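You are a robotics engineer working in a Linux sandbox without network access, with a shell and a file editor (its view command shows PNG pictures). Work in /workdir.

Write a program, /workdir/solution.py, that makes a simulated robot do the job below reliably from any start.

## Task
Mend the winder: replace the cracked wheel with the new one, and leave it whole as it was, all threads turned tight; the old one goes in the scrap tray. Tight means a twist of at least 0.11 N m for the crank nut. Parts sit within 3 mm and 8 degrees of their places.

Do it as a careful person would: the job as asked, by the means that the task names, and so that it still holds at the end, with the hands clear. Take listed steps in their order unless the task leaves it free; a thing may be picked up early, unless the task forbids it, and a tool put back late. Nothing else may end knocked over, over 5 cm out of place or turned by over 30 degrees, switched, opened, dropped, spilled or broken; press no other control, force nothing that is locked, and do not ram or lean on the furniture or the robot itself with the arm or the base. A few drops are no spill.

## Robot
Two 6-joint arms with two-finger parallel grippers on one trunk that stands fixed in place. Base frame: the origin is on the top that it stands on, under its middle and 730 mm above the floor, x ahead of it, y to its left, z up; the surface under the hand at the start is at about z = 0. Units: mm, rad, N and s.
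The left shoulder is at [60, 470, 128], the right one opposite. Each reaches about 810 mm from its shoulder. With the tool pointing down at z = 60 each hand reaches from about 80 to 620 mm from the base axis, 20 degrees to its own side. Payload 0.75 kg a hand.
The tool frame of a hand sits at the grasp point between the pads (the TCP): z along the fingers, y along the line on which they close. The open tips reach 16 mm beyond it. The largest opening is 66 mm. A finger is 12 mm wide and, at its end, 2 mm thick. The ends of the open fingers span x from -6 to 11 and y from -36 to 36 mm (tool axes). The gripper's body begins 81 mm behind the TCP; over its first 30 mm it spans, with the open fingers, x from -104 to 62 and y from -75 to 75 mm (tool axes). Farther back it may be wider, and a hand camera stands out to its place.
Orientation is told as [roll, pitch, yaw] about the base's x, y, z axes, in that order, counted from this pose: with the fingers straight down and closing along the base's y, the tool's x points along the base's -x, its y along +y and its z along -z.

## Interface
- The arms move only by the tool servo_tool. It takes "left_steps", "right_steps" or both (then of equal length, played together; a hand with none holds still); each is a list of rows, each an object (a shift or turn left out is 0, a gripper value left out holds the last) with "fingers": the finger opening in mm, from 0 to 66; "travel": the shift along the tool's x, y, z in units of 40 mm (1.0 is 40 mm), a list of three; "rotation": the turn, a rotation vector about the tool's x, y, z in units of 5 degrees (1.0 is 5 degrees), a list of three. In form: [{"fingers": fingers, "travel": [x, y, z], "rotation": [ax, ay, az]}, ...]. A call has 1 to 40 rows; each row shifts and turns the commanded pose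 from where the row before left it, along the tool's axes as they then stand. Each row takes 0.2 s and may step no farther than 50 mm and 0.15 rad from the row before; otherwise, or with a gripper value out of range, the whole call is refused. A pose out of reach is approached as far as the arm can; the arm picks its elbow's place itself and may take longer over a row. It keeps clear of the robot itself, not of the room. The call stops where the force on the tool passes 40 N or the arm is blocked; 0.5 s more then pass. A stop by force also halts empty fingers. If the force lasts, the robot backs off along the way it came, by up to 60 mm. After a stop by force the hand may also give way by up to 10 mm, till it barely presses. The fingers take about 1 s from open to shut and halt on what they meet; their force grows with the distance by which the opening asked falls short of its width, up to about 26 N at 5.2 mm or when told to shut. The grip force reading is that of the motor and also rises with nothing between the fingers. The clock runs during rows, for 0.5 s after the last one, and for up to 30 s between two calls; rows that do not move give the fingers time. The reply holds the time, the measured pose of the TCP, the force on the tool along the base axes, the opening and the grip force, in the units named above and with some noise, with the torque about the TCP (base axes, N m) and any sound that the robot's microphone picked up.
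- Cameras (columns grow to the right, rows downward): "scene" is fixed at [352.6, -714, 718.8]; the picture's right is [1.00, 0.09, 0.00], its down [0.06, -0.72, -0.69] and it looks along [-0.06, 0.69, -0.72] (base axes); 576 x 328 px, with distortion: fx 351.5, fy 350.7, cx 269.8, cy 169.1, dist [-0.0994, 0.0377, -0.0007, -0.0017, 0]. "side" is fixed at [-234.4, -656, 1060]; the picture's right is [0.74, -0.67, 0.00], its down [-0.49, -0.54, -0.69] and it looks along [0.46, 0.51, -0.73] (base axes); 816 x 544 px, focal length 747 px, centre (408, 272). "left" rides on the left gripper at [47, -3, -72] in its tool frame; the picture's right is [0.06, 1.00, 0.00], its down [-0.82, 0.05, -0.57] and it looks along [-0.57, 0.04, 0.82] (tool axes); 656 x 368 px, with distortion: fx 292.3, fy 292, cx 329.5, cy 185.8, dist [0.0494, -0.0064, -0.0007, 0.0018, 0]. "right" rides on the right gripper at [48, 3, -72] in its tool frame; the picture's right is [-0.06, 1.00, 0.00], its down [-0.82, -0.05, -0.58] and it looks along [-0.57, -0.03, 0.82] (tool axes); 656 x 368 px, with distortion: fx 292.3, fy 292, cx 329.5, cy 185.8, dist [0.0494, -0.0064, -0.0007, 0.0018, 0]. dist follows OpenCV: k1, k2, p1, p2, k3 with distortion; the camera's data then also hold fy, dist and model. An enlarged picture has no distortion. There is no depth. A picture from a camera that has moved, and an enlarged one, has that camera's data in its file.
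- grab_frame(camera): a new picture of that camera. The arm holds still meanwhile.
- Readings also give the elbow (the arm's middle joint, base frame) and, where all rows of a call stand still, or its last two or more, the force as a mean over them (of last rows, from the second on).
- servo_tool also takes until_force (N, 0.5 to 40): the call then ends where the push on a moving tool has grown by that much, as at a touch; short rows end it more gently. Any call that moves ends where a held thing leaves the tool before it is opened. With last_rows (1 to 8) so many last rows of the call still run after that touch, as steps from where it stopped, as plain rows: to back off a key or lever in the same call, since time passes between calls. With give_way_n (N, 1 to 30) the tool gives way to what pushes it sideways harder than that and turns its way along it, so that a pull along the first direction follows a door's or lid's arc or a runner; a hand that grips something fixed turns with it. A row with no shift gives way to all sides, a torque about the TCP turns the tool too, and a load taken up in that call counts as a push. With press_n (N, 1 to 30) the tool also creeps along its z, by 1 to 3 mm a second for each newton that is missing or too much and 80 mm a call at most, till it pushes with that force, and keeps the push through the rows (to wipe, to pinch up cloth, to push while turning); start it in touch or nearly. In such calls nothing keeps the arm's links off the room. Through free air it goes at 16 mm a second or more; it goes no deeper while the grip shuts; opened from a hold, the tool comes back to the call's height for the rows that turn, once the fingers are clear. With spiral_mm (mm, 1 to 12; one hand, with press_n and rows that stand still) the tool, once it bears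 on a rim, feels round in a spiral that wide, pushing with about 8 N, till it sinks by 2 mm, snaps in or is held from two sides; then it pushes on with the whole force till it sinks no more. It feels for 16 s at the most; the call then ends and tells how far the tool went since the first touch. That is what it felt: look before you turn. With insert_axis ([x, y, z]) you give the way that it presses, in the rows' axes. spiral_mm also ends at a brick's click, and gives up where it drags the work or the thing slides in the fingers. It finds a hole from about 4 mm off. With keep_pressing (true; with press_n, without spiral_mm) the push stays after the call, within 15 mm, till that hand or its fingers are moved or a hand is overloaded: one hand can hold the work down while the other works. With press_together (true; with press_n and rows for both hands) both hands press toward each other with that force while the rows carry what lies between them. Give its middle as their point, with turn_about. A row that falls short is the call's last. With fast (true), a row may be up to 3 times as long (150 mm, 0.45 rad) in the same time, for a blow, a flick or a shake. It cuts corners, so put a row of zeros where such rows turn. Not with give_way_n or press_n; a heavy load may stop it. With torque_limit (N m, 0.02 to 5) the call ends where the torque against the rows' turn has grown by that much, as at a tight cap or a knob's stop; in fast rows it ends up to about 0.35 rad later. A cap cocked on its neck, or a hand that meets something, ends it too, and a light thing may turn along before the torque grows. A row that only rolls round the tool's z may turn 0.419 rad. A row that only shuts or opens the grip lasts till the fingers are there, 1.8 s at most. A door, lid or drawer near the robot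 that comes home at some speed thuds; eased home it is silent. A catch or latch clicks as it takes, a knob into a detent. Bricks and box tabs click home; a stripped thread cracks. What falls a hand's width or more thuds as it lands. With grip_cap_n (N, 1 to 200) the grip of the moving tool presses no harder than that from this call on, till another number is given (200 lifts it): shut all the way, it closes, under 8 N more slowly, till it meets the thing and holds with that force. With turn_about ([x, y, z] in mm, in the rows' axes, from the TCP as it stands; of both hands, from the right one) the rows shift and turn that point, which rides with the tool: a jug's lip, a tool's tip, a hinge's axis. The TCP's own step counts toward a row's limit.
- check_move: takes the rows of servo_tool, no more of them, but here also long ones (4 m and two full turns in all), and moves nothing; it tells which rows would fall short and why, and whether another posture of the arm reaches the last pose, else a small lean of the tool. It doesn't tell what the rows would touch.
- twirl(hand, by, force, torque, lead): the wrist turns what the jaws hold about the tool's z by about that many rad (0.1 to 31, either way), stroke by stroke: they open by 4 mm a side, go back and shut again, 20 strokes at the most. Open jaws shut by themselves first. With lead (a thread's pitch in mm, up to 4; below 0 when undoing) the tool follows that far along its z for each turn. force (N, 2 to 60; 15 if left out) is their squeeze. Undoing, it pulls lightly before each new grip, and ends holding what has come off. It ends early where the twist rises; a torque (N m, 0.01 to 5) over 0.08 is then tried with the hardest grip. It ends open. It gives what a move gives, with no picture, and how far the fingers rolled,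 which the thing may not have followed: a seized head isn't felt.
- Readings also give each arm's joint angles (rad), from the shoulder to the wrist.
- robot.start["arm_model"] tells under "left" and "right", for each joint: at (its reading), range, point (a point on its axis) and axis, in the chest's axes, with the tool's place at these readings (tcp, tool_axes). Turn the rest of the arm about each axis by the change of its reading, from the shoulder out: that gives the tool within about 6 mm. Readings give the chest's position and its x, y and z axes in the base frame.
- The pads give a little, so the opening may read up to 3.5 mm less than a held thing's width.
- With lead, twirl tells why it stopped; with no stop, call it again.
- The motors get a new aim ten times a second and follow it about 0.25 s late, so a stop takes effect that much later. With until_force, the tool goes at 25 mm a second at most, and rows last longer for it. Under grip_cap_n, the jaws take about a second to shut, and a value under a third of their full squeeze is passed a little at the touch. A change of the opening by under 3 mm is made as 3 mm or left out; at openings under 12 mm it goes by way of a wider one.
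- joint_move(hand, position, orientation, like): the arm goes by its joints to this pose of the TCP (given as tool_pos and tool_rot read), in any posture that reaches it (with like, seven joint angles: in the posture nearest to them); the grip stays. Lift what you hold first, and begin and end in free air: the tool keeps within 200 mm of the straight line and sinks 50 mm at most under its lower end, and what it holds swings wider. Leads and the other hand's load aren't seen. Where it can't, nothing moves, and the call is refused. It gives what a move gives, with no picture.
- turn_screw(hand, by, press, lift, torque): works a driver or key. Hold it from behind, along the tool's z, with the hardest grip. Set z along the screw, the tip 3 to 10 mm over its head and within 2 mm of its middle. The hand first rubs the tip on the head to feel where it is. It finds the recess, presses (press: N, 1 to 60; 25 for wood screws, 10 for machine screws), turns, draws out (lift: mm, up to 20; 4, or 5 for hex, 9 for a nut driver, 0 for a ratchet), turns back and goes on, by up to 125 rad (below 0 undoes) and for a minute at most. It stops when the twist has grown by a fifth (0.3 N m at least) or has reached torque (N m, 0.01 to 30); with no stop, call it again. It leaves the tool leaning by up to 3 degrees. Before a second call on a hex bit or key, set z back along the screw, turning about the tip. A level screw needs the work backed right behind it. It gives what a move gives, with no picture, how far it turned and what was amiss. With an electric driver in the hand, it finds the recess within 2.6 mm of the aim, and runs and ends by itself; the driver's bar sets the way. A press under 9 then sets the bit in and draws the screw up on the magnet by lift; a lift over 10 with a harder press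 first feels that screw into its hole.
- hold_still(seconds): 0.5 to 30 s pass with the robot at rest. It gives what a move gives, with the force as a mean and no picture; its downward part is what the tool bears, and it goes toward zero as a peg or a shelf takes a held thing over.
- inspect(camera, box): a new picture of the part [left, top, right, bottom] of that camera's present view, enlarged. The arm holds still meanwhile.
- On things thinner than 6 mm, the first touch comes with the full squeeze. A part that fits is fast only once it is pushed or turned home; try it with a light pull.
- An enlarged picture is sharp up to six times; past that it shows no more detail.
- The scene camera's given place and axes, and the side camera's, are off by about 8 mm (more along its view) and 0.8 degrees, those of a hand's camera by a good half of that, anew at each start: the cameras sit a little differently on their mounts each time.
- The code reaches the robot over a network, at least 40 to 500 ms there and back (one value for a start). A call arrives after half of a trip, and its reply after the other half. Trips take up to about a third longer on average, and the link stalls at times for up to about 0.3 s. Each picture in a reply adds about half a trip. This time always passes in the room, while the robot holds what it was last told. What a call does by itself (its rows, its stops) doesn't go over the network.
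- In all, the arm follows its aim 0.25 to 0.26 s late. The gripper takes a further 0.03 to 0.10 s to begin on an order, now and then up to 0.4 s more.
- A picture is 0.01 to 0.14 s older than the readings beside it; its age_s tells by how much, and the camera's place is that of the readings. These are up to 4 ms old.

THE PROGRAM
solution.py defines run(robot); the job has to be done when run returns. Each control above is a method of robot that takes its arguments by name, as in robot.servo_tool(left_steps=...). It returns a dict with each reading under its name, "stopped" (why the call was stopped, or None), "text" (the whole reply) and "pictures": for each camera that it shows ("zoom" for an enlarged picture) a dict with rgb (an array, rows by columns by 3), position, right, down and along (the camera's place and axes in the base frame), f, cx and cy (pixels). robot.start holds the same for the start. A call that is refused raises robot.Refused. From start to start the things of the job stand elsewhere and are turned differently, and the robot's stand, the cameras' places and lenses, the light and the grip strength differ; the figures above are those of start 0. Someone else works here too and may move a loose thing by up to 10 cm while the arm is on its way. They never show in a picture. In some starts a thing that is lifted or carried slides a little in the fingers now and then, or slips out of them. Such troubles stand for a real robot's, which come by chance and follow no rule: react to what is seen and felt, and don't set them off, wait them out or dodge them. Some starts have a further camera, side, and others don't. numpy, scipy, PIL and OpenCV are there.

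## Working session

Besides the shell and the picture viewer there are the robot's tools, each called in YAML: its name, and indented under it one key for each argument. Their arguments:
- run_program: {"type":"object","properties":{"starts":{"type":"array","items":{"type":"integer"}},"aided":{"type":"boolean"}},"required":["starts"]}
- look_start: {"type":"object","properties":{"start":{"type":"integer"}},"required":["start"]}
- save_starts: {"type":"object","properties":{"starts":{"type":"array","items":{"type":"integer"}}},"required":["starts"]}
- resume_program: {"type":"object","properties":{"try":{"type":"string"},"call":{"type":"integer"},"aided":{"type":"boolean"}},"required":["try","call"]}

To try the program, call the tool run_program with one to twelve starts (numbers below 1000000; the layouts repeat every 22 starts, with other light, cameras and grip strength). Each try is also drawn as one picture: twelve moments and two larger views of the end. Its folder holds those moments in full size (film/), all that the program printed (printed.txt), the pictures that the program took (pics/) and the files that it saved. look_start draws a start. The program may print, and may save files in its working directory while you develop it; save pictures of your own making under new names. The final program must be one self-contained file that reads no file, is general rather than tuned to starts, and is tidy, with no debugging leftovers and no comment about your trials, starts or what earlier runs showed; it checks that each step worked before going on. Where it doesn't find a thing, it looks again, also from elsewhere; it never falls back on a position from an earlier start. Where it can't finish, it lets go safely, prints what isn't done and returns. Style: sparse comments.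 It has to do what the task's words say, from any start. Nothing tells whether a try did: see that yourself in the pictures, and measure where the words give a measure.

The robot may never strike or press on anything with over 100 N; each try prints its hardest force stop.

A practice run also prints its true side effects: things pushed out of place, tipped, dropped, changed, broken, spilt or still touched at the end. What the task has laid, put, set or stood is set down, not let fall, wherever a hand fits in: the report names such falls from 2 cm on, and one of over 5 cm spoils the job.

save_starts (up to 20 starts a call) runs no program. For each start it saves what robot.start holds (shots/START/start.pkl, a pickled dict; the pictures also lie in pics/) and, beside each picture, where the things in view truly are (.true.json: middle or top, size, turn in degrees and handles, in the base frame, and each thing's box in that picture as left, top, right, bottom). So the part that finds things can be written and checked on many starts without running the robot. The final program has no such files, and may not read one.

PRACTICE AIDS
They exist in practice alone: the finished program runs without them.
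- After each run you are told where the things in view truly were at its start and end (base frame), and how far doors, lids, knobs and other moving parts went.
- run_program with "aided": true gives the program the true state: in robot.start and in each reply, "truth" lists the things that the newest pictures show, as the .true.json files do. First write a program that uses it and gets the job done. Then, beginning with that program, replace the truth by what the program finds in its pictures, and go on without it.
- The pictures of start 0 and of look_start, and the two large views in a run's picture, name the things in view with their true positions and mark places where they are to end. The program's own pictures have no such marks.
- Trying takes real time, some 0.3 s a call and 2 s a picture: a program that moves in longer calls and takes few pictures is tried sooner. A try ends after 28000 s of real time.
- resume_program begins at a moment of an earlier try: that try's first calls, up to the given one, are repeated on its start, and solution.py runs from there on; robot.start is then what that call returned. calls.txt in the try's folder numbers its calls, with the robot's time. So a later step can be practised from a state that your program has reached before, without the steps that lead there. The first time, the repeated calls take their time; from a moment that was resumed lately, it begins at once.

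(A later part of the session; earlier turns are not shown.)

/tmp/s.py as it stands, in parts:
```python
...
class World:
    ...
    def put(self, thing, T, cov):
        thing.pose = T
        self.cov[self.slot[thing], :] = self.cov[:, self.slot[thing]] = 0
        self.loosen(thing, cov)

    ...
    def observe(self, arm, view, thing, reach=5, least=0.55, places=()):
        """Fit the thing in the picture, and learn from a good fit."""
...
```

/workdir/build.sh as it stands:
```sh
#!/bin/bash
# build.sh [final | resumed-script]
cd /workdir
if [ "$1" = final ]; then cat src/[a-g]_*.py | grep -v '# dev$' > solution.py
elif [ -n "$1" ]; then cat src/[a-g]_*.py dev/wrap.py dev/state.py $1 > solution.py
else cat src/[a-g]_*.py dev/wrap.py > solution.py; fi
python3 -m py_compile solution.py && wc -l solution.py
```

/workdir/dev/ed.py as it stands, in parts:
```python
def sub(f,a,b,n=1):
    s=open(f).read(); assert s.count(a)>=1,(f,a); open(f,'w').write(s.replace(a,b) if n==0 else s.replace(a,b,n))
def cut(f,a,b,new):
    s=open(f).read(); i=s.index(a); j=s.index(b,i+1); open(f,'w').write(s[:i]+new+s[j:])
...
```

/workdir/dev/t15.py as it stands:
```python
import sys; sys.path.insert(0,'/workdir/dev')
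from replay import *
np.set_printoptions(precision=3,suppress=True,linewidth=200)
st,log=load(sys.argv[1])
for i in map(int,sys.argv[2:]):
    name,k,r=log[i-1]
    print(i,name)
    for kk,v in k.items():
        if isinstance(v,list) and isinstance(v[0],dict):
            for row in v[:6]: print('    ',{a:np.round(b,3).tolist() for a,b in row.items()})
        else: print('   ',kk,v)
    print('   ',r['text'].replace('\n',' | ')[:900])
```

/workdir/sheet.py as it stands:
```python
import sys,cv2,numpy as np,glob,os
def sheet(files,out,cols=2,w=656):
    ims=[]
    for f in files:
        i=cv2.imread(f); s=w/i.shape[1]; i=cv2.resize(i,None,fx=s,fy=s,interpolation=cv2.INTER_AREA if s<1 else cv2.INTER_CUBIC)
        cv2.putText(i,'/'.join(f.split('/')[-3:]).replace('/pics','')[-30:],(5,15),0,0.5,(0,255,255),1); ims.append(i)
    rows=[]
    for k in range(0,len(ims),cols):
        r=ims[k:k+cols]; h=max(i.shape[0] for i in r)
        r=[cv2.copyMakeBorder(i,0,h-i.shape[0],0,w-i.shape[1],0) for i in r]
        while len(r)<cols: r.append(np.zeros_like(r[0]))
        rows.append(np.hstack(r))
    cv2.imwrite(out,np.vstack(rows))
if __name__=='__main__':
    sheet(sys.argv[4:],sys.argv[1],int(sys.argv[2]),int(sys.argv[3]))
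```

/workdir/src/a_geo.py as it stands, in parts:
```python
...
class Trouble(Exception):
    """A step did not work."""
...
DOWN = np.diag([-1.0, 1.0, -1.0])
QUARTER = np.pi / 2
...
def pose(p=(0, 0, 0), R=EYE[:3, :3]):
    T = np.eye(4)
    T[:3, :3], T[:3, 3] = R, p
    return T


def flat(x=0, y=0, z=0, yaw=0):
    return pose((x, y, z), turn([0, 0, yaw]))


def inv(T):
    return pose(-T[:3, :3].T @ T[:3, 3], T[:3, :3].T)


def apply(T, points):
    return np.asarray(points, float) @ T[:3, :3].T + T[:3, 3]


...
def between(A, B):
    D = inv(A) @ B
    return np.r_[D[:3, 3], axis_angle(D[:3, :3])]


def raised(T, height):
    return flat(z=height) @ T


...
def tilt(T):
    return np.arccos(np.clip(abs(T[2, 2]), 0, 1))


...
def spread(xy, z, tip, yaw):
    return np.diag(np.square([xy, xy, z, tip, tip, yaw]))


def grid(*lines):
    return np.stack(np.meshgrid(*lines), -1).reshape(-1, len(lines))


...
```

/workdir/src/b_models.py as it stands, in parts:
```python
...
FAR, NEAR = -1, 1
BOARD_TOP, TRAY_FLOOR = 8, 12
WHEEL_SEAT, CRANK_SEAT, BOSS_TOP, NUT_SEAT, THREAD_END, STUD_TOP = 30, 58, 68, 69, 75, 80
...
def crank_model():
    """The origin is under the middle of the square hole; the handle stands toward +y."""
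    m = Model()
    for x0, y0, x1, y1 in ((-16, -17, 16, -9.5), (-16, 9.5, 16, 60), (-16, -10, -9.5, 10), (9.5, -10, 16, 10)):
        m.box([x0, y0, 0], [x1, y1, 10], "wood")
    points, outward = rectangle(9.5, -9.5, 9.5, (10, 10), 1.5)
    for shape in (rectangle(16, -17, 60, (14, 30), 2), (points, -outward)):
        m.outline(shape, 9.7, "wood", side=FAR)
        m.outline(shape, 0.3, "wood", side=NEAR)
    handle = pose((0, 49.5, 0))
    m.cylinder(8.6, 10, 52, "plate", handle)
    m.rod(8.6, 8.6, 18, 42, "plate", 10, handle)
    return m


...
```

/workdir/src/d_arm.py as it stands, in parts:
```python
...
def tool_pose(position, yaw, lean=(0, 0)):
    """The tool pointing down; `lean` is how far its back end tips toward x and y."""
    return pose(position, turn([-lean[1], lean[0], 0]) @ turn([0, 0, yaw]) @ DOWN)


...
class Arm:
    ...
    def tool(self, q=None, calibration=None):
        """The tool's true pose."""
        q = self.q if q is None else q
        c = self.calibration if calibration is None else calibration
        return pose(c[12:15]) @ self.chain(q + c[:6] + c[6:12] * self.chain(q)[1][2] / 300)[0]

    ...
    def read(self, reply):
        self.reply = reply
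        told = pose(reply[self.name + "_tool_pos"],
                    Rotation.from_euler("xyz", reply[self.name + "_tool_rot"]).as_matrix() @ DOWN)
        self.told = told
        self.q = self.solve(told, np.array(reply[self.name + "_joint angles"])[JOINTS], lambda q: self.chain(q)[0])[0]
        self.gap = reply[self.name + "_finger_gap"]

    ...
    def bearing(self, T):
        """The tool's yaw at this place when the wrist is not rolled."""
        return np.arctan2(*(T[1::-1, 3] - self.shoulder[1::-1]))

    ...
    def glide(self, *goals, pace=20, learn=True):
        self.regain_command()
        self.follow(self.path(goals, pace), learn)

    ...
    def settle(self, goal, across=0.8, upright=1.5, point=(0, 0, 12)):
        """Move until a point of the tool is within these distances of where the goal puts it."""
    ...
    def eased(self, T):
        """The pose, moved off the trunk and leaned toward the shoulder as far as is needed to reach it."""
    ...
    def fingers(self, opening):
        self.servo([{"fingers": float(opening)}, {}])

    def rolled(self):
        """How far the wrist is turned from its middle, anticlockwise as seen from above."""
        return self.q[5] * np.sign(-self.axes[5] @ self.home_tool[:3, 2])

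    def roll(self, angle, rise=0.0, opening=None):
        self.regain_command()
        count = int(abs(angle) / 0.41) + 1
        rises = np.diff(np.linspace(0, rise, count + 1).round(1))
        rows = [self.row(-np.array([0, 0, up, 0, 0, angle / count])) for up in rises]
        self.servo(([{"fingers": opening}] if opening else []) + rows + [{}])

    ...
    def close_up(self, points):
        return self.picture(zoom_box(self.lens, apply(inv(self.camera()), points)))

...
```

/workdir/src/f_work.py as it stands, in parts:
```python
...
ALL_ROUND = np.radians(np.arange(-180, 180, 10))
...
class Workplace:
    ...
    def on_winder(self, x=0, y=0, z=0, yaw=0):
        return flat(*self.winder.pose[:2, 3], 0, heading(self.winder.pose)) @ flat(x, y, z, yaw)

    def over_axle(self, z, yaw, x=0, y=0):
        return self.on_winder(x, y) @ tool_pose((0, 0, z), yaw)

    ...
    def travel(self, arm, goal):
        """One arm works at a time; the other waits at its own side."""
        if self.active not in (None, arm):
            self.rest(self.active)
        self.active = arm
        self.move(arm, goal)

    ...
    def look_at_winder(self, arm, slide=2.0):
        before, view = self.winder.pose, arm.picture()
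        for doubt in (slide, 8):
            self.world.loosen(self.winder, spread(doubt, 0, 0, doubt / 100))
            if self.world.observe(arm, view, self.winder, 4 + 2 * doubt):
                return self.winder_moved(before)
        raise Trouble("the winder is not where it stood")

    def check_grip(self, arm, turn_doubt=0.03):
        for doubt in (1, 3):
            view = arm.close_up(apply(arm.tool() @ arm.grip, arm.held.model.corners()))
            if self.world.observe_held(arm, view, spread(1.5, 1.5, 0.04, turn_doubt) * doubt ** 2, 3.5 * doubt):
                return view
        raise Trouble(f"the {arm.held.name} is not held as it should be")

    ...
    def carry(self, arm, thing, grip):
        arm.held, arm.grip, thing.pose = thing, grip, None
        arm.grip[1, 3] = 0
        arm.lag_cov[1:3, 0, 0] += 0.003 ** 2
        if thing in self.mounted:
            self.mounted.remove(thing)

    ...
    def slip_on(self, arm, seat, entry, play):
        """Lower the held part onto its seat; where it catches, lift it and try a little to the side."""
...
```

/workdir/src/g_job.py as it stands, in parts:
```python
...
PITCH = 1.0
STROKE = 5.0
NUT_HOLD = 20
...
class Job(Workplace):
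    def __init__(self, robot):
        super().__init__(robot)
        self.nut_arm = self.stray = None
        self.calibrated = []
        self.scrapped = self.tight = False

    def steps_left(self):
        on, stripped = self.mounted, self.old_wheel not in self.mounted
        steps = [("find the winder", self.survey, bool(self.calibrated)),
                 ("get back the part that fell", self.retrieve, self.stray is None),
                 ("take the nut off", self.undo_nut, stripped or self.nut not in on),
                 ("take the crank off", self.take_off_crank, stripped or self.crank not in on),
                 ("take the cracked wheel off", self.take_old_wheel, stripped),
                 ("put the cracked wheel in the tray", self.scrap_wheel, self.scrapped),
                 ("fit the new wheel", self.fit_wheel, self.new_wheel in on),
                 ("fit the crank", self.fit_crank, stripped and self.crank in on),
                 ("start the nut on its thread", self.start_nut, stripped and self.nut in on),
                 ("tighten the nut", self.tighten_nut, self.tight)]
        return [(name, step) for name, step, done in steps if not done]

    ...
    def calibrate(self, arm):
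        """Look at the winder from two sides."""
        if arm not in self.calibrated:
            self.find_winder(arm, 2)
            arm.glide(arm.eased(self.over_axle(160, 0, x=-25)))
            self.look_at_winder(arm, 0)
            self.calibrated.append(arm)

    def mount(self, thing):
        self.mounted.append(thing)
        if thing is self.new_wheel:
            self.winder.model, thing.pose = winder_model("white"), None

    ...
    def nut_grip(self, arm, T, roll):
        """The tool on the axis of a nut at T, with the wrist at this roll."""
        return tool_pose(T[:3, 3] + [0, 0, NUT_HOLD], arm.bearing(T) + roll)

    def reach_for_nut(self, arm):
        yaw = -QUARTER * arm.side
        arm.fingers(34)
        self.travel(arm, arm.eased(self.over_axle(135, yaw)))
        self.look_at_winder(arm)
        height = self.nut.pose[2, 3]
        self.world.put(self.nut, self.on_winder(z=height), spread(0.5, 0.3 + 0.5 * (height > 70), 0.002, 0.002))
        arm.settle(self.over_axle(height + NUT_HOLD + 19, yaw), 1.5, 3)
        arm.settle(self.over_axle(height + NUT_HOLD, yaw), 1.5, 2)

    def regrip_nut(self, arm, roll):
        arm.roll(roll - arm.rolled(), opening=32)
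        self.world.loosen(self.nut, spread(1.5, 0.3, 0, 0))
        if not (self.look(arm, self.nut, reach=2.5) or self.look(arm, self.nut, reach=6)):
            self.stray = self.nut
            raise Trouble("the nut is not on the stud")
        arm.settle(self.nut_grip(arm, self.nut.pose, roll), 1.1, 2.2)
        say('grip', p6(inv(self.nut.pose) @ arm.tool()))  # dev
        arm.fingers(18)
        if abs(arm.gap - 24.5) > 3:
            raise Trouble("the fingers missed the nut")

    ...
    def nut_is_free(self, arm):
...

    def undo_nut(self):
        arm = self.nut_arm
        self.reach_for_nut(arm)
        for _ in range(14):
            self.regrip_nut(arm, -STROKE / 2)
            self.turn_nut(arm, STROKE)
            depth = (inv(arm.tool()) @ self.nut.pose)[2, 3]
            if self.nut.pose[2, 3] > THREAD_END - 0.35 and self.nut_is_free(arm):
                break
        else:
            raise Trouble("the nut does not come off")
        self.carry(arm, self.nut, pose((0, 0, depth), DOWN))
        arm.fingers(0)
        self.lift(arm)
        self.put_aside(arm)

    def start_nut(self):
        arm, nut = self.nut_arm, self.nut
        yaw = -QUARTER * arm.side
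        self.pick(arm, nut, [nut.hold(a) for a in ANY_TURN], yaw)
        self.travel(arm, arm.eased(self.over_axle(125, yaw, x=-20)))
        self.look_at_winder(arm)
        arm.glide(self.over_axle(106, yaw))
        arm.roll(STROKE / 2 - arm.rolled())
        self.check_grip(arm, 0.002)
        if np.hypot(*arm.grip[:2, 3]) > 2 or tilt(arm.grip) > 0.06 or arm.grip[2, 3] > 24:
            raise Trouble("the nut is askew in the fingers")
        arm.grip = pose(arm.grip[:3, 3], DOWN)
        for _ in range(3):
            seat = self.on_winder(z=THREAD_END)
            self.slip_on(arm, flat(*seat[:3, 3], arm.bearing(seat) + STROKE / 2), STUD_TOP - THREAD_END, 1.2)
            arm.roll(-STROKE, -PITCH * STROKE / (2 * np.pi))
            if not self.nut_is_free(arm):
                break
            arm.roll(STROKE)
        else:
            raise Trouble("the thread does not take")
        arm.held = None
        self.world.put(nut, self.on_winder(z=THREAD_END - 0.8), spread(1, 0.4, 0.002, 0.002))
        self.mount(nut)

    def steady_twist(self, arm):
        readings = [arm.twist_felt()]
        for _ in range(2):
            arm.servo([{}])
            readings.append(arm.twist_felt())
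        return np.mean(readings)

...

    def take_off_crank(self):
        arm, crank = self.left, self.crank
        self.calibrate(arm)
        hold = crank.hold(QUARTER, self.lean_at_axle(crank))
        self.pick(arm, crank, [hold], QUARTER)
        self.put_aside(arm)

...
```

View /workdir/pics/a.png

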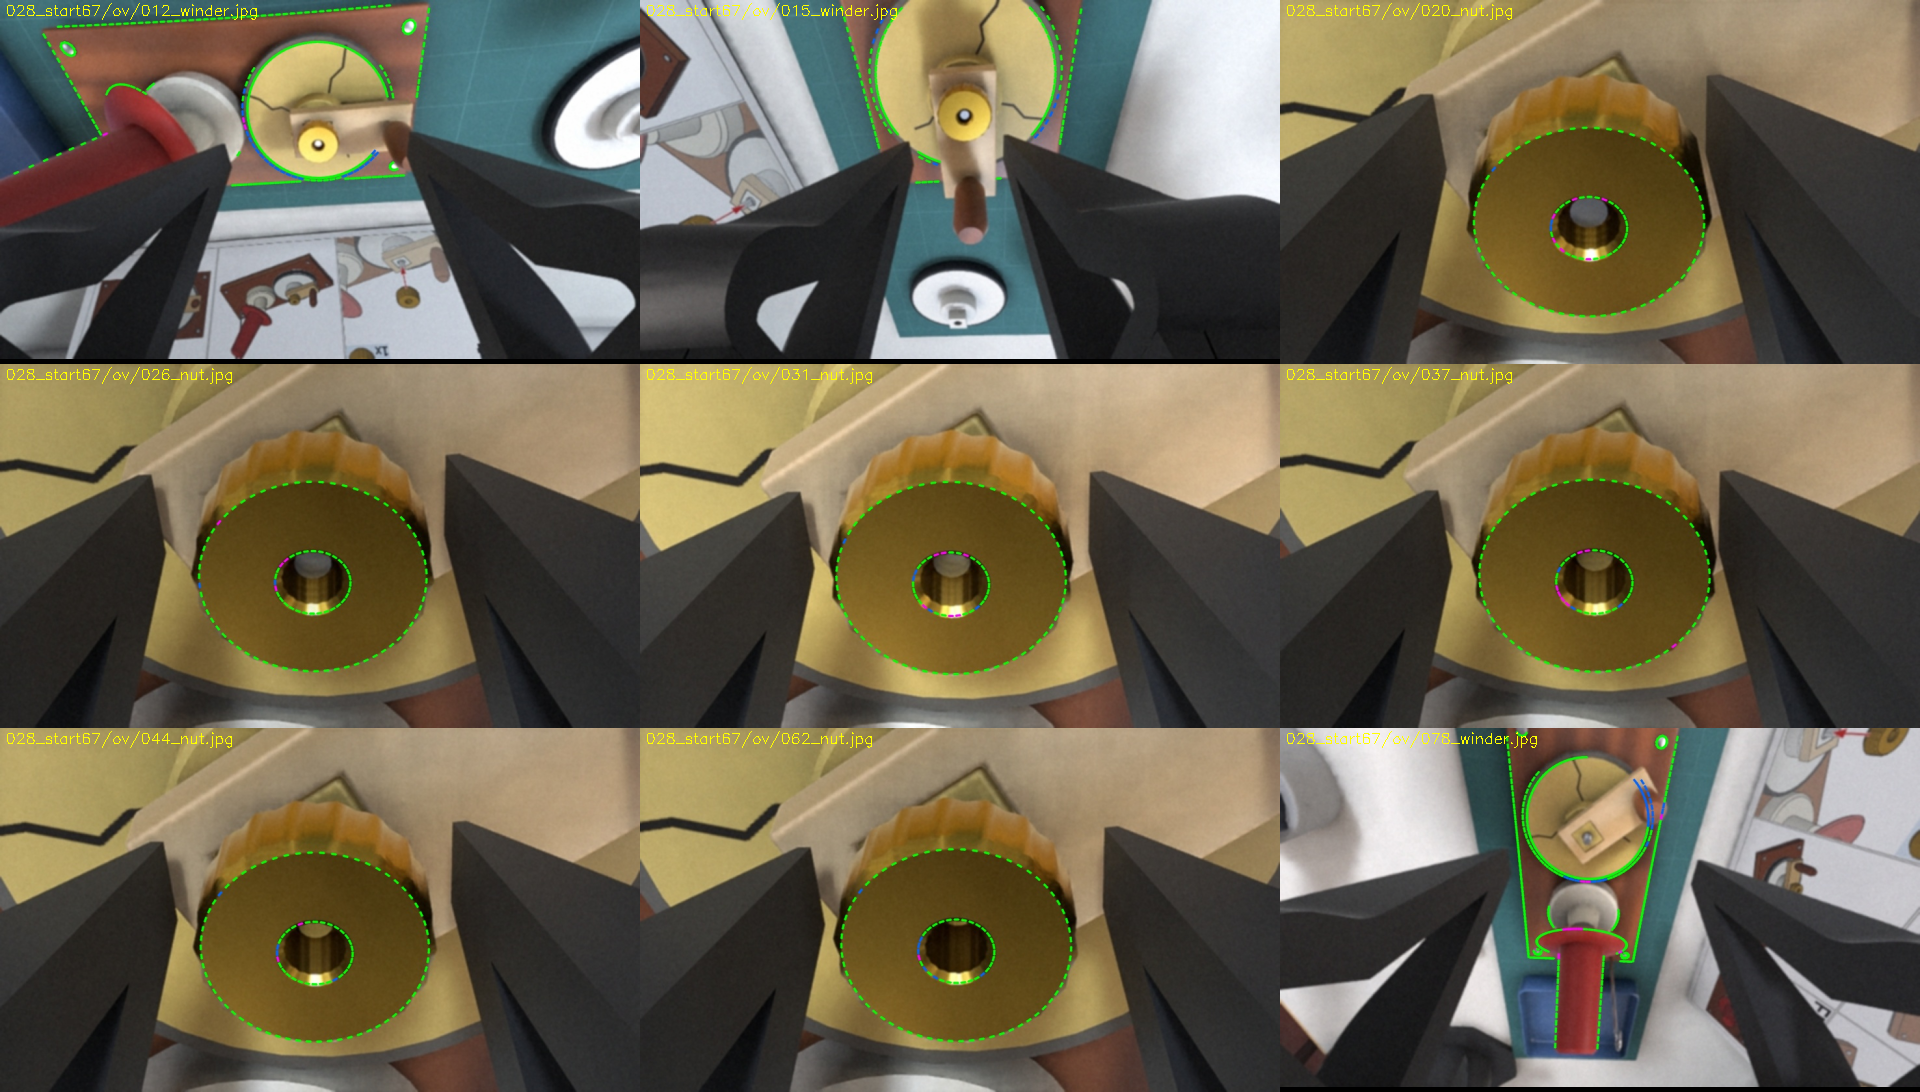

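```bash
cd /workdir && python3 dev/t15.py runs/028_start67 18 19 | cut -c1-400; ls runs | tail -8; grep -n -B14 -A3 askew runs/025_start44/printed.txt | cut -c1-200
```

```text
18 servo_tool
     {'travel': [-0.046, 0.072, 0.304], 'rotation': [-0.087, 0.083, -0.053]}
     {'travel': [0.0, -0.005, 0.147], 'rotation': [-0.002, 0.01, 0.003]}
     {'travel': [-0.003, -0.005, 0.147], 'rotation': [-0.002, 0.01, 0.003]}
     {}
    clock: 31.5 | left_tool_pos: [127.1, 288.3, 109.1] | left_tool_rot: [0.014, -0.024, -1.58] | left_force: [-0.1, -0.7, 0.3] | left_torque: [0.01, 0.04, 0.0] | left_finger_gap: 66.0 | left_grasp_force: 0.0 | left_joint angles: [1.222, -0.496, 0.0, 2.447, -0.005, 1.162, -0.358] | left_elbow: [29.0, 555.0, 420.1] | right_tool_pos: [274.9, -17.1, 90.2] | right_tool_rot: [0.035, 0.024, 1.59] | right
19 servo_tool
     {'fingers': 32}
     {'travel': [-0.0, -0.0, -0.0], 'rotation': [-0.0, -0.0, 4.261]}
     {'travel': [-0.0, -0.0, -0.0], 'rotation': [-0.0, -0.0, 4.261]}
     {'travel': [-0.0, -0.0, -0.0], 'rotation': [-0.0, -0.0, 4.261]}
     {'travel': [-0.0, -0.0, -0.0], 'rotation': [-0.0, -0.0, 4.261]}
     {'travel': [-0.0, -0.0, -0.0], 'rotation': [-0.0, -0.0, 4.261]}
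    clock: 34.2 | left_tool_pos: [127.1, 288.3, 109.1] | left_tool_rot: [0.014, -0.024, -1.581] | left_force: [-0.9, -0.9, 0.6] | left_torque: [0.03, -0.01, -0.01] | left_finger_gap: 66.0 | left_grasp_force: 0.1 | left_joint angles: [1.222, -0.496, 0.0, 2.447, -0.005, 1.162, -0.358] | left_elbow: [29.0, 555.0, 420.1] | right_tool_pos: [273.3, -16.8, 86.7] | right_tool_rot: [-0.044, -0.021, -1.375]
021_start0
022_start0
023_start0
024_start0
025_start44
026_start49
028_start64
028_start67
138-[188 308s] slip [0.  0.1 2.5] yaw -0.0 tip [ 0. -0.] wanted 2.6 [0.4, -1.7, 1.8]
139-[189 310s] slip [ 0.1  0.1 -1.2] yaw -0.2 tip [-0.1  0.1] wanted -1.5 [1.2, 1.1, 3.2]
140-[192 313s] see crank: n 75 share 0.99 d [-0.2  0.8 -0.6] [-1.8  0.7  0.1] sd [0.1 0.2 0.6] [0.6 0.5 0.1]
141-[192 313s]     crank [375.9  -9.4  56.2] yaw 0.3 tip [0.7 1.8] | tool [375.9   1.5 121.5] yaw 90.7 tip [-0.  14.1]
142-[192 313s] ===== start the nut on its thread
143-[196 324s] see nut: n 73 share 0.76 d [ 0.6 -0.4  0.7] [-0.  0.  0.] sd [0.1 0.2 0.4] [0.4 0.4 5.8]
144-[196 324s]     nut [ 230.7 -149.3    0.2] yaw -166.0 tip [0. 0.] | tool [ 231.7 -149.3   66.9] yaw 89.1 tip [-0.   0.3]
145-[197 326s] settled in 1 [-0.9 -0.2  0.2] [ 5.  1. -1.]
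146-[198 327s] settled in 1 [-0.3  0.4  1. ] [ 4. -0.  2.]
147-[198 327s] pick [ 0.3  -0.35  0.99  0.    0.    0.  ]
148-[202 334s] see winder: n 109 share 0.97 d [ 0.6 -0.6 -0.4] [-0.   0.2  0.1] sd [0.1 0.2 0.2] [0.3 0.2 0.3]
149-[202 334s]     winder [376.7 -10.5   0. ] yaw 0.4 tip [-0.  0.] | tool [353.1 -10.2 118.9] yaw 90.5 tip [-1.1 -1.2]
150-[205 338s] see held nut: n 69 share 0.85 d [-1.  -2.1  0.9] [1.6 0.1 0. ] sd [0.1 0.4 0.4] [0.5 0.5 0.1]
151-[205 338s]     grip [ 1.1  3.3 17.2] yaw -105.1 tip [-0.3  1.4]
152:Could not start the nut on its thread at this go: the nut is askew in the fingers.
153-[208 343s] see held nut: n 72 share 0.88 d [ 0.1 -0.8 -0.8] [-0.9 -0.8  0. ] sd [0.1 0.4 0.4] [0.5 0.4 1.7]
154-[208 343s]     grip [ 1.2  3.9 18.1] yaw -105.1 tip [0.5 0.4]
155-[210 346s] settled in 2 [-1.3 -0.4 -0.5] [-13.   7.   1.]
156-[211 348s] set down [ 230.7 -149.3    0.3] yaw -60.9 tip [-0.4 -0.2] 4.2
157-[217 358s] candidates [[0.47, 376.73, 27.05, 0.01], [0.44, 399.23, 24.55, -0.34], [0.38, 354.23, 24.55, 0.36]]
158-[217 358s] see winder: n 169 share 0.94 d [ 0.3 -0.9 -0. ] [-0.  0. -0.] sd [0.1 0.2 0.3] [0.2 0.2 0.2]
159-[217 358s]     winder [377.1 -11.1   0. ] yaw 0.4 tip [-0.  0.] | tool [375.2 -44.4 218.1] yaw 90.1 tip [-5.8 -8. ]
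160-[217 358s] ===== start the nut on its thread
161-[220 363s] see nut: n 75 share 0.78 d [0.  0.4 0.7] [0. 0. 0.] sd [0.2 0.1 0.4] [0.3 0.3 5.8]
162-[220 363s]     nut [ 230.9 -149.3    0.2] yaw -60.9 tip [0. 0.] | tool [ 230.4 -146.6   71.7] yaw 89.3 tip [-0.3 -0.4]
163-[223 367s] settled in 3 [0.2 0.8 0.8] [-3.  5. -4.]
164-[226 370s] settled in 3 [ 0.8 -0.  -0.1] [1. 7. 0.]
165-[226 370s] pick [-0.01  0.9  -0.09  0.01  0.    0.  ]
166-[230 377s] see winder: n 113 share 0.98 d [-0.4  0.6 -0.1] [0.  0.1 0. ] sd [0.1 0.2 0.2] [0.2 0.2 0.3]
167-[230 377s]     winder [377.2 -10.6   0. ] yaw 0.4 tip [-0.  0.] | tool [356.3 -12.  121.2] yaw 90.9 tip [-0.9 -1.2]
168-[233 381s] see held nut: n 67 share 0.84 d [-1.6  1.6  0.9] [ 0.3 -1.9  0. ] sd [0.4 0.2 0.4] [0.5 0.5 0.1]
169-[233 381s]     grip [ 2.8 -1.9 18.7] yaw 150.0 tip [1.6 0.2]
170:Could not start the nut on its thread at this go: the nut is askew in the fingers.
171-[236 386s] see held nut: n 65 share 0.80 d [-0.5  0.  -0.5] [-0.5  0.7  0. ] sd [0.4 0.2 0.5] [0.5 0.6 1.7]
172-[236 386s]     grip [ 3.1 -2.1 19.2] yaw 150.0 tip [ 0.8 -0.3]
173-[237 388s] settled in 1 [-1.   0.4 -2.2] [-2.  6.  1.]
```

```bash
cd /workdir && grep -h "     nut \|  grip \[" runs/025_start44/printed.txt runs/026_start49/printed.txt runs/028_start64/printed.txt | cut -c1-140
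```

```text
[17 30s]     nut [376.7 -11.7  69. ] yaw 0.8 tip [ 0. -0.] | tool [377.1 -10.1  90.5] yaw -89.6 tip [-0.1 -0.2]
[25 43s]     nut [376.8 -11.7  69.8] yaw 0.8 tip [ 0. -0.] | tool [376.2 -11.6  89.2] yaw -89.4 tip [-0.   0.3]
[29 52s]     nut [376.9 -11.4  70.4] yaw 0.8 tip [ 0. -0.] | tool [376.4 -12.5  87.6] yaw -89.5 tip [0.1 0.6]
[34 62s]     nut [376.9 -11.6  71.2] yaw 0.8 tip [ 0. -0.] | tool [378.   -9.9  93.3] yaw -89.6 tip [-0.1 -0.2]
[40 73s]     nut [376.8 -11.5  72.1] yaw 0.8 tip [ 0. -0.] | tool [376.  -11.5  92.5] yaw -89.0 tip [0.2 0.4]
[44 82s]     nut [376.8 -11.7  72.9] yaw 0.8 tip [ 0. -0.] | tool [375.7 -12.4  92.6] yaw -89.7 tip [0.4 0.4]
[50 93s]     nut [376.7 -11.9  73.8] yaw 0.8 tip [ 0. -0.] | tool [377.1 -10.   95.2] yaw -89.1 tip [-0.3 -0.3]
[55 104s]     nut [377.  -11.7  74.6] yaw 0.8 tip [ 0. -0.] | tool [377.7 -13.4  92.9] yaw -90.0 tip [0.1 0.4]
[66 121s]     grip [-3.8  0.2 20.4] yaw -0.0 tip [-0.7  0.3]
[89 162s]     grip [ 0.1 11.5 17.5] yaw 90.0 tip [-0.8  9.1]
[115 212s]     grip [-0.2 -0.8 31.3] yaw 75.3 tip [-2.1 -8.1]
[136 246s]     grip [ 0.   6.3 29.1] yaw 90.0 tip [-0.3 15.5]
[171 290s]     grip [ 0.  12.  16.9] yaw 90.5 tip [-0.1 13.7]
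[178 297s]     grip [ 0.  12.1 17.1] yaw 90.6 tip [-0.  14.1]
[196 324s]     nut [ 230.7 -149.3    0.2] yaw -166.0 tip [0. 0.] | tool [ 231.7 -149.3   66.9] yaw 89.1 tip [-0.   0.3]
[205 338s]     grip [ 1.1  3.3 17.2] yaw -105.1 tip [-0.3  1.4]
[208 343s]     grip [ 1.2  3.9 18.1] yaw -105.1 tip [0.5 0.4]
[220 363s]     nut [ 230.9 -149.3    0.2] yaw -60.9 tip [0. 0.] | tool [ 230.4 -146.6   71.7] yaw 89.3 tip [-0.3 -0.4]
[233 381s]     grip [ 2.8 -1.9 18.7] yaw 150.0 tip [1.6 0.2]
[236 386s]     grip [ 3.1 -2.1 19.2] yaw 150.0 tip [ 0.8 -0.3]
[247 406s]     nut [ 229.3 -149.2   -0.1] yaw 44.1 tip [-0.  0.] | tool [ 228.4 -149.8   71.4] yaw 89.0 tip [-0.1 -0.5]
[257 421s]     grip [ 0.   0.1 19.2] yaw 45.1 tip [-0.9 -0.4]
[263 427s]     grip [ 0.1  0.  19.2] yaw 0.0 tip [-0.6  0.4]
[270 439s]     nut [377.1 -11.1  74.1] yaw 0.3 tip [-0.  0.] | tool [376.3 -10.2  92.8] yaw -164.8 tip [ 1.4 -0.3]
[276 451s]     nut [377.  -11.3  73.2] yaw 0.3 tip [-0.  0.] | tool [378.2 -10.3  95.4] yaw -165.0 tip [0.1 0.1]
[281 461s]     nut [376.8 -11.4  72.5] yaw 0.3 tip [-0.  0.] | tool [376.7 -11.8  91.6] yaw -165.0 tip [0.2 0.1]
[286 471s]     nut [376.8 -11.4  71.6] yaw 0.3 tip [-0.1  0. ] | tool [377.8 -11.   91. ] yaw -165.0 tip [-0.2 -0.1]
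[291 481s]     nut [374.5 -12.5  70.7] yaw 0.3 tip [-0.1  0. ] | tool [375.8 -12.5  91.6] yaw -164.8 tip [ 0.3 -0. ]
[296 492s]     nut [374.2 -12.5  70. ] yaw 0.3 tip [-0.1  0. ] | tool [373.2 -11.8  88.9] yaw -164.6 tip [-0.2  0.1]
[309 509s]     nut [373.4 -13.   69. ] yaw 0.3 tip [-0.1  0. ] | tool [373.6 -13.6  88.8] yaw -164.6 tip [0.2 0. ]
[332 531s]     nut [373.9 -12.4  68.6] yaw 0.3 tip [-0.1  0. ] | tool [371.8 -12.6  89.6] yaw 52.3 tip [0.1 0.3]
[18 35s]     nut [329.4  38.5  68.9] yaw -0.5 tip [-0.  0.] | tool [328.6  38.3  89.5] yaw 158.5 tip [ 0.4 -0.3]
[22 45s]     nut [329.3  38.5  69.6] yaw -0.5 tip [-0.  0.] | tool [330.4  37.7  91.6] yaw 159.3 tip [ 0.3 -0.2]
[31 62s]     nut [329.2  38.7  70.6] yaw -0.5 tip [-0.  0.] | tool [329.8  39.6  90.4] yaw 159.1 tip [ 0.3 -0.5]
[36 73s]     nut [329.4  38.9  71.2] yaw -0.5 tip [-0.1  0. ] | tool [328.2  37.1  92.3] yaw 159.0 tip [ 0.1 -0.2]
[42 86s]     nut [329.3  38.7  72.2] yaw -0.5 tip [-0.1  0. ] | tool [329.1  40.3  91.2] yaw 159.1 tip [ 0.5 -0.9]
[50 101s]     nut [329.2  38.8  72.9] yaw -0.5 tip [-0.1  0. ] | tool [330.1  37.2  94.3] yaw 159.3 tip [-0.1 -0.2]
[56 114s]     nut [329.2  38.9  73.9] yaw -0.5 tip [-0.1  0. ] | tool [328.7  40.3  92.5] yaw 159.2 tip [ 0.6 -0.6]
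[65 130s]     nut [329.3  38.8  74.3] yaw -0.5 tip [-0.1  0. ] | tool [329.4  39.2  94.6] yaw 158.6 tip [ 0.3 -0.2]
[73 146s]     grip [ 0.3  0.2 20.1] yaw -0.0 tip [-0.7 -0.1]
[87 173s]     grip [-0.2  9.8 16.8] yaw 90.0 tip [-0.2 -2.9]
[116 242s]     grip [-8.7 -2.1 29.5] yaw -165.1 tip [-23.9  -5.6]
[154 316s]     grip [-0.2  1.6 31.4] yaw 90.2 tip [-0.1  0.1]
[186 365s]     grip [-0.2  9.1 18.7] yaw 89.5 tip [-0.   0.2]
[207 401s]     nut [186.3 149.4  -0.1] yaw 63.3 tip [ 0. -0.] | tool [185.6 147.9  74. ] yaw -86.9 tip [-0.4  0.6]
[217 419s]     grip [-0.2 -0.4 18.8] yaw -149.7 tip [-0.   0.2]
[232 442s]     nut [327.7  21.   74.1] yaw -2.8 tip [-0.  0.] | tool [327.3  20.9  91.9] yaw 83.9 tip [0.  0.3]
[237 454s]     nut [327.7  20.9  73.4] yaw -2.8 tip [-0.  0.] | tool [328.2  19.6  95.1] yaw 83.6 tip [-0.2  0.3]
[243 466s]     nut [327.7  21.   72.6] yaw -2.8 tip [-0.  0.] | tool [327.3  21.6  90.9] yaw 83.2 tip [ 0.1 -0.1]
[247 476s]     nut [326.5  21.9  71.8] yaw -2.8 tip [-0.  0.] | tool [325.3  22.   89.7] yaw 82.9 tip [ 0.2 -0.4]
[254 490s]     nut [326.6  22.   71.1] yaw -2.8 tip [-0.  0.] | tool [325.6  21.   90.6] yaw 83.1 tip [ 0.2 -0.3]
[259 501s]     nut [326.5  22.   70. ] yaw -2.8 tip [-0.  0.] | tool [328.1  20.3  91.5] yaw 83.3 tip [0.1 0.1]
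[270 519s]     nut [326.2  22.6  69.2] yaw -2.8 tip [-0.  0.] | tool [324.3  23.8  89.1] yaw 83.0 tip [ 0.6 -1. ]
[303 558s]     nut [326.   22.6  68.7] yaw -2.8 tip [-0. -0.] | tool [327.1  24.1  88.8] yaw -59.9 tip [ 0.3 -0.3]
[17 27s]     nut [326.7  92.4  68.9] yaw -0.8 tip [-0.  0.] | tool [327.9  93.   86.8] yaw 164.9 tip [-0.1 -0.2]
[22 37s]     nut [326.4  92.9  69.8] yaw -0.8 tip [-0.  0.] | tool [326.4  94.   90.2] yaw 165.0 tip [ 0.4 -0.3]
[31 52s]     nut [326.5  93.   70.5] yaw -0.8 tip [-0.  0.] | tool [327.1  93.   90.8] yaw 165.5 tip [ 0. -0.]
[37 62s]     nut [326.5  93.1  71.1] yaw -0.8 tip [-0.   0.1] | tool [326.1  94.8  90.4] yaw 165.5 tip [ 0.3 -0.4]
[43 74s]     nut [326.5  93.1  71.9] yaw -0.8 tip [-0.1  0.1] | tool [326.6  91.8  92.3] yaw 165.3 tip [-0.1  0. ]
[48 84s]     nut [326.2  93.1  72.6] yaw -0.8 tip [-0.1  0.1] | tool [326.6  94.8  91.7] yaw 165.7 tip [ 0.1 -0.1]
[55 96s]     nut [326.3  93.4  73.5] yaw -0.8 tip [-0.1  0.1] | tool [323.8  94.2  92.1] yaw 165.1 tip [ 0.2 -0.2]
[61 107s]     nut [326.2  93.4  74.3] yaw -0.8 tip [-0.1  0.1] | tool [326.9  93.7  94.3] yaw 165.6 tip [-0.1 -0. ]
[70 121s]     grip [-0.2 -0.1 19.5] yaw -0.0 tip [-1.3 -0.1]
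[84 143s]     grip [ 0.1  9.8 17.8] yaw 90.1 tip [-0.1 -3. ]
[99 168s]     grip [-0.1  3.6 29.9] yaw 90.1 tip [-0.4  0.1]
[122 209s]     grip [ 2.5 -4.4 27.7] yaw -75.0 tip [  4.1 -16.8]
[142 242s]     grip [-0.   2.4 31.5] yaw 90.4 tip [-0.2  0.2]
[167 273s]     grip [ 0.   9.7 17.4] yaw 90.1 tip [ 0.4 -0.1]
[187 300s]     nut [185.8 148.3   0.1] yaw 63.5 tip [ 0. -0.] | tool [186.1 146.6  71.9] yaw -86.3 tip [-0.1  0.2]
[198 315s]     grip [-0.   0.1 19. ] yaw -150.0 tip [-0.1  0.1]
[213 335s]     nut [326.2  92.7  74.1] yaw -0.3 tip [-0.  0.] | tool [326.7  91.8  92.6] yaw 91.2 tip [0.1 0.1]
[218 344s]     nut [325.8  93.   73.2] yaw -0.3 tip [-0.  0.] | tool [324.8  93.9  92.3] yaw 90.0 tip [ 0.2 -0.3]
[223 354s]     nut [325.7  93.2  72.5] yaw -0.3 tip [-0.  0.] | tool [326.9  91.7  93.4] yaw 90.4 tip [-0.1  0.2]
[228 364s]     nut [325.6  93.3  71.6] yaw -0.3 tip [-0.  0.] | tool [325.   94.5  90.8] yaw 90.4 tip [ 0.2 -0.3]
[235 376s]     nut [326.   93.2  70.9] yaw -0.3 tip [-0.  0.] | tool [326.9  92.4  92.2] yaw 90.3 tip [-0.3  0.1]
[241 386s]     nut [325.9  93.3  69.9] yaw -0.3 tip [-0.  0.] | tool [326.1  93.5  90.1] yaw 90.3 tip [ 0.  -0.1]
[253 401s]     nut [325.6  93.2  69. ] yaw -0.3 tip [-0.  0.] | tool [325.4  93.5  88. ] yaw 90.2 tip [0.2 0.1]
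[275 422s]     nut [325.9  93.   68.6] yaw -0.3 tip [-0.  0.] | tool [326.4  93.1  89.1] yaw -53.2 tip [-0.1 -0.1]
```

```bash
cd /workdir && cat dev/ed.py dev/mkstate.py dev/r1.py && cat > /tmp/e1.py <<'EOF'
exec(open('/workdir/dev/ed.py').read())
cut(G,'    def reach_for_nut(self, arm):','    def regrip_nut','''    def reach_for_nut(self, arm, roll):
        arm.fingers(34)
        self.travel(arm, arm.eased(self.over_axle(135, -QUARTER * arm.side)))
        self.look_at_winder(arm)
        height = self.nut.pose[2, 3]
        self.world.put(self.nut, self.on_winder(z=height), spread(0.5, 0.3 + 0.5 * (height > 70), 0.002, 0.002))
        arm.glide(self.over_axle(height + NUT_HOLD + 19, -QUARTER * arm.side))
        arm.roll(roll - arm.rolled())
        arm.settle(raised(self.nut_grip(arm, self.nut.pose, roll), 14), 1.5, 3)
        arm.settle(raised(self.nut_grip(arm, self.nut.pose, roll), 1.5), 1.5, 2)

''')
sub(G,'''        self.reach_for_nut(arm)
        for _ in range(14):
            self.regrip_nut(arm, -STROKE / 2)''','''        self.reach_for_nut(arm, -STROKE / 2)
        for _ in range(14):
            self.regrip_nut(arm, -STROKE / 2)''')
sub(G,'''            self.reach_for_nut(arm)
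        idle''','''            self.reach_for_nut(arm, STROKE / 2)
        idle''')
cut(G,'        if np.hypot(*arm.grip[:2, 3]) > 2 or tilt','    def steady_twist','''        if tilt(arm.grip) > 0.08 or arm.grip[2, 3] > 26:
            raise Trouble("the nut is askew in the fingers")
        arm.grip = pose(arm.grip[:3, 3], DOWN)
        for _ in range(3):
            seat = self.on_winder(z=THREAD_END)
            self.slip_on(arm, flat(*seat[:3, 3], arm.bearing(seat) + STROKE / 2), STUD_TOP - THREAD_END, 1.2)
            if np.hypot(*arm.grip[:2, 3]) > 1.5:
                self.leave_nut(arm, THREAD_END)
                self.regrip_nut(arm, STROKE / 2)
                self.carry_nut(arm, (inv(arm.tool()) @ nut.pose)[2, 3])
                arm.glide(raised(arm.tool(), -1.5), learn=False)
            arm.roll(-STROKE, -PITCH * STROKE / (2 * np.pi))
            if not self.nut_is_free(arm):
                return self.leave_nut(arm, THREAD_END - 0.8)
            arm.roll(STROKE)
            self.check_grip(arm, 0.002)
        raise Trouble("the thread does not take")

''')
sub(G,'''        self.carry(arm, self.nut, pose((0, 0, depth), DOWN))
        arm.fingers(0)
''','''        self.carry_nut(arm, depth)
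''')
sub(G,'''    def undo_nut(self):''','''    def carry_nut(self, arm, depth):
        self.carry(arm, self.nut, pose((0, 0, depth), DOWN))
        arm.fingers(0)

    def leave_nut(self, arm, height):
        arm.held = None
        self.world.put(self.nut, self.on_winder(z=height), spread(1, 0.4, 0.002, 0.002))
        self.mount(self.nut)

    def undo_nut(self):''')
sub(G,'''    def take_off_crank(self):
        arm, crank = self.left, self.crank
        self.calibrate(arm)
''','''    def crank_turn(self, arm):
        """How far the crank stands turned on the axle."""
        arm.fingers(66)
        self.travel(arm, arm.eased(self.over_axle(180, 0, x=-20)))
        self.look_at_winder(arm)
        seat = self.on_winder(z=CRANK_SEAT)
        self.world.put(self.crank, seat, spread(1, 1, 0.01, 3))
        view = arm.close_up(apply(seat, grid([-62, 62], [-62, 62], [0, 30])))
        places = [seat @ flat(yaw=yaw) for yaw in sorted(ALL_ROUND, key=abs)]
        if not self.world.observe(arm, view, self.crank, 6, 0.55, places):
            raise Trouble("the crank cannot be made out on the axle")
        return between(seat, self.crank.pose)[5]

    def straighten_crank(self, tolerance):
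        """It turns freely with its wheel; lead it back by the handle, which has play between the fingers."""
        arm = self.left
        for _ in range(4):
            turned = self.crank_turn(self.active)
            if abs(turned) < tolerance:
                return
            if self.active is not arm:
                turned = self.crank_turn(arm)
            way = [self.on_winder(yaw=yaw) @ tool_pose((0, HANDLE, 112), -QUARTER)
                   for yaw in np.linspace(turned, -0.025 * np.sign(turned), int(abs(turned) / 0.12) + 2)]
            arm.fingers(36)
            self.travel(arm, arm.eased(raised(way[0], 25)))
            arm.settle(arm.eased(way[0]), 2, 3)
            arm.fingers(20)
            arm.glide(*map(arm.eased, way[1:]), pace=7, learn=False)
            arm.settle(arm.eased(way[-1]), 1, 3)
            arm.fingers(36)
            arm.glide(arm.eased(raised(arm.tool(), 30)), pace=12)
        raise Trouble("the crank does not stay as it stood")

    def finish_crank(self):
        self.straighten_crank(0.07)
        self.straight = True

    def take_off_crank(self):
        arm, crank = self.left, self.crank
        self.calibrate(arm)
        self.travel(arm, arm.tool())
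        self.straighten_crank(0.15)
''')
sub(G,'self.scrapped = self.tight = False','self.scrapped = self.tight = self.straight = False')
sub(G,'''self.tighten_nut, self.tight)]''','''self.tighten_nut, self.tight),
                 ("set the crank as it stood", self.finish_crank, self.straight)]''')
sub(B,'handle = pose((0, 49.5, 0))','handle = pose((0, HANDLE, 0))')
sub(B,'BOARD_TOP, TRAY_FLOOR = 8, 12','BOARD_TOP, TRAY_FLOOR, HANDLE = 8, 12, 49.5')
EOF
python3 /tmp/e1.py && ./build.sh
```

```text
def sub(f,a,b,n=1):
    s=open(f).read(); assert s.count(a)>=1,(f,a); open(f,'w').write(s.replace(a,b) if n==0 else s.replace(a,b,n))
def cut(f,a,b,new):
    s=open(f).read(); i=s.index(a); j=s.index(b,i+1); open(f,'w').write(s[:i]+new+s[j:])
A,B,C,D,E,F,G=['/workdir/src/'+x+'.py' for x in 'a_geo b_models c_vision d_arm e_world f_work g_job'.split()]
"""mkstate.py RUN N: state of the job just before call N+1 -> dev/state.py"""
import sys,zlib,base64,gc
sys.path.insert(0,'/workdir/dev')
from replay import *
run,N=sys.argv[1],int(sys.argv[2])
g,_=replay(run,until=N)
job=g['JOB']
items=job.arms+job.world.things
def plain(v):
    if any(v is x for x in items): return ('@',v.name)
    if isinstance(v,dict): return {plain(k):plain(x) for k,x in v.items()}
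    if isinstance(v,(list,tuple)): return type(v)(plain(x) for x in v)
    if v is None or isinstance(v,(np.ndarray,np.generic,int,float,str,bool)): return v
    raise TypeError
def fields(o,skip=()):
    d={}
    for k,v in o.__dict__.items():
        if k in skip: continue
        try: d[k]=plain(v)
        except TypeError: pass
    return d
st=dict(pickle.loads(zlib.decompress(base64.b64decode(g['STATE'])))['start'] if g.get('STATE') else load(run)[0])
st['pictures']={c:dict(p,rgb=np.zeros_like(p['rgb'])) for c,p in st['pictures'].items()}
for x in job.arms: x.reply={k:v for k,v in x.reply.items() if k!='pictures'}
S=dict(start=st,n=N,items={x.name:fields(x,('patterns','yaws')) for x in items},job=fields(job,('arms',)),cov=job.world.cov,slots={x.name:job.world.slot[x] for x in items})
open('/workdir/dev/state.py','w').write('STATE='+repr(base64.b64encode(zlib.compress(pickle.dumps(S))))+'\n')
print('state at',g['REC'].n,list(S['job']))
def resumed(job):
    arm = job.left
    def tq(tag):
        ts = [arm.reply[arm.name + '_torque'][2]]
        for _ in range(2):
            arm.servo([{}]); ts.append(arm.reply[arm.name + '_torque'][2])
        say(tag, round(arm.q[5], 3), np.degrees(between(arm.command, arm.told)[5]).round(2), ts, round(np.mean(ts), 3), arm.gap, arm.reply[arm.name + '_force'], arm.tool()[:3, 3].round(1))
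    tq('start')
    print(arm.reply['text'])
    for i in range(14):
        arm.roll(0.07); tq('undo')
    for i in range(24):
        arm.roll(-0.07); tq('do')
        if arm.reply[arm.name + '_torque'][2] > 0.25: break
    arm.fingers(32)
    tq('open')
1776 solution.py
```

```bash
cd /workdir && python3 - <<'EOF'
exec(open('/workdir/dev/ed.py').read())
sub(G,"        self.travel(arm, arm.tool())\n","")
EOF
R=runs/028_start67; python3 sheet.py pics/a.png 2 900 $R/ov/003_mount.jpg $R/ov/006_mount.jpg $R/ov/008_mount.jpg runs/028_start64/ov/006_mount.jpg; grep -h "mount" runs/02[5-8]*/printed.txt | cut -c1-150; cat dev/replay.py
```

```text
[3 6s] see mount: n 96 share 0.98 d [-0.3 -2.4  1.5] [ 0.  -0.1  0.2] sd [0.1 0.1 0.2] [0.1 0.1 0.1]
[3 6s] mount [ 47.14  -4.01 -71.47] [ 47.33  -1.78 -73.06]
[6 11s] see mount: n 99 share 0.99 d [-8.9  0.9  6.5] [-0.1 -0.   0. ] sd [0.1 0.1 0.1] [0.1 0.1 0.1]
[6 11s] mount [ 47.19   2.25 -71.49] [ 56.03   1.36 -77.99]
[3 6s] see mount: n 86 share 0.88 d [-2.1 -3.5  4.7] [ 0.1  0.1 -0.2] sd [0.1 0.1 0.1] [0.1 0.2 0.1]
[3 6s] mount [ 47.04  -4.2  -70.63] [ 49.23  -0.66 -75.29]
[6 12s] see mount: n 88 share 0.94 d [ 5.2 -1.   0.6] [ 0.1 -0.  -0.3] sd [0.  0.1 0.2] [0.1 0.1 0.1]
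[6 12s] mount [ 47.21   2.07 -71.6 ] [ 41.91   3.15 -72.18]
[3 5s] see mount: n 86 share 0.92 d [ 2.4  3.6 -1.9] [-0.2  0.   0.3] sd [0.  0.1 0.2] [0.1 0.1 0.1]
[3 5s] mount [ 46.78  -3.31 -71.31] [ 44.37  -6.93 -69.39]
[6 10s] see mount: n 73 share 0.76 d [ 1.3 -0.5  1. ] [-0.  -0.1  0. ] sd [0.1 0.1 0.1] [0.1 0.2 0.1]
[6 10s] mount [ 47.35   2.85 -71.39] [ 45.87   3.36 -72.49]
[3 5s] see mount: n 96 share 0.96 d [-2.4 -0.4  5.5] [-0.1 -0.   0.2] sd [0.1 0.1 0.1] [0.1 0.1 0.1]
[3 5s] mount [ 47.17  -3.51 -71.05] [ 49.54  -3.23 -76.53]
[6 11s] see mount: n 64 share 0.64 d [-7.  -2.   5.5] [ 0.  -0.1 -0.1] sd [0.1 0.1 0.3] [0.1 0.2 0.2]
[6 11s] mount [ 47.01   2.65 -71.82] [ 53.83   4.63 -77.44]
[8 13s] see mount: n 72 share 0.72 d [-7.  -2.   5.5] [ 0.1 -0.  -0.2] sd [0.1 0.1 0.3] [0.1 0.2 0.1]
[8 13s] mount [ 47.07   2.55 -71.56] [ 53.98   4.6  -77.07]
"""Offline replay: exec a run's own solution.py against its recorded replies; keeps (n, view, camera pose in winder frame)."""
import pickle, cv2, numpy as np, os, sys, io, contextlib
class Stop(BaseException): pass
def load(run):
    st,log=pickle.load(open(f'{run}/rec.pkl','rb'))
    for name,k,r in log:
        for p in r.get('pictures',{}).values():
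            if p['rgb'].ndim<3: p['rgb']=cv2.imdecode(p['rgb'],1)
    return st,log
def replay(run,src=None,quiet=True,until=10**9):
    st,log=load(run)
    class Fake:
        start=st; Refused=type('Refused',(Exception,),{}); i=0
        def __getattr__(s,name):
            def call(**k):
                if s.i>=len(log) or g['REC'].n>=until:
                    for a,c in g.get('CMD',[]): a.command=c
                    raise Stop('end')
                g['CMD']=[(a,a.command) for a in getattr(g.get('JOB'),'arms',[])]
                n,kk,r=log[s.i]; s.i+=1
                if n!=name: raise Stop(f'call {s.i}: {name} vs {n}')
                if 'refused' in r: raise s.Refused(r['refused'])
                return r
            return call
    g={'__name__':'sol'}
    cwd=os.getcwd(); code=open(src or f'{run}/solution.py').read()
    os.makedirs('/tmp/rp',exist_ok=True); os.chdir('/tmp/rp')
    exec(code,g)
    shots={}
    oc=g['World'].observe
    def obs(self,arm,view,thing,*a,**k):
        ok=oc(self,arm,view,thing,*a,**k)
        shots[g['REC'].n]=dict(view=view,cam=arm.camera(),tool=arm.tool(),gap=arm.gap,poses={t.name:t.pose for t in self.things})
        return ok
    g['World'].observe=obs
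    op=g['Arm'].picture
    def pic(arm,*a,**k):
        v=op(arm,*a,**k); W=g.get('WORLD')
        shots[g['REC'].n]=dict(view=v,cam=arm.camera(),tool=arm.tool(),gap=arm.gap,poses={t.name:t.pose for t in W.things} if W else {})
        return v
    g['Arm'].picture=pic
    oi=g['World'].__init__
    def init(self,*a): oi(self,*a); g['WORLD']=self
    g['World'].__init__=init
    g['pickle']=type('P',(),dict(dump=staticmethod(lambda *a:None),dumps=staticmethod(pickle.dumps),loads=staticmethod(pickle.loads),load=staticmethod(pickle.load)))
    oj=g['Job'].__init__
    def jinit(self,*a): g['JOB']=self; oj(self,*a)
    g['Job'].__init__=jinit
    try:
        with contextlib.redirect_stdout(io.StringIO()) if quiet else contextlib.nullcontext(): g['run'](Fake())
    except Stop as e:
        if str(e)!='end': print('replay:',e)
    os.chdir(cwd)
    return g,shots
def rect(g,shot,at,half,step=0.06,grid=5):
    v=shot['view']; line=np.arange(-half,half,step)
    P=np.stack([*np.meshgrid(line,-line),np.zeros((len(line),)*2)],-1)
    px=v.project(g['apply'](g['inv'](shot['cam'])@at,P))
    im=g['sample'](v.rgb,px)[...,::-1].astype(np.uint8).copy()
    for k in np.arange(-(half//grid)*grid,half,grid):
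        c=int(round((k+half)/step))
        for j in range(0,len(line),12):
            im[j:j+2,c:c+1]=(255,0,0) if k else (0,0,255); im[c:c+1,j:j+2]=(255,0,0) if k else (0,0,255)
    return im
```

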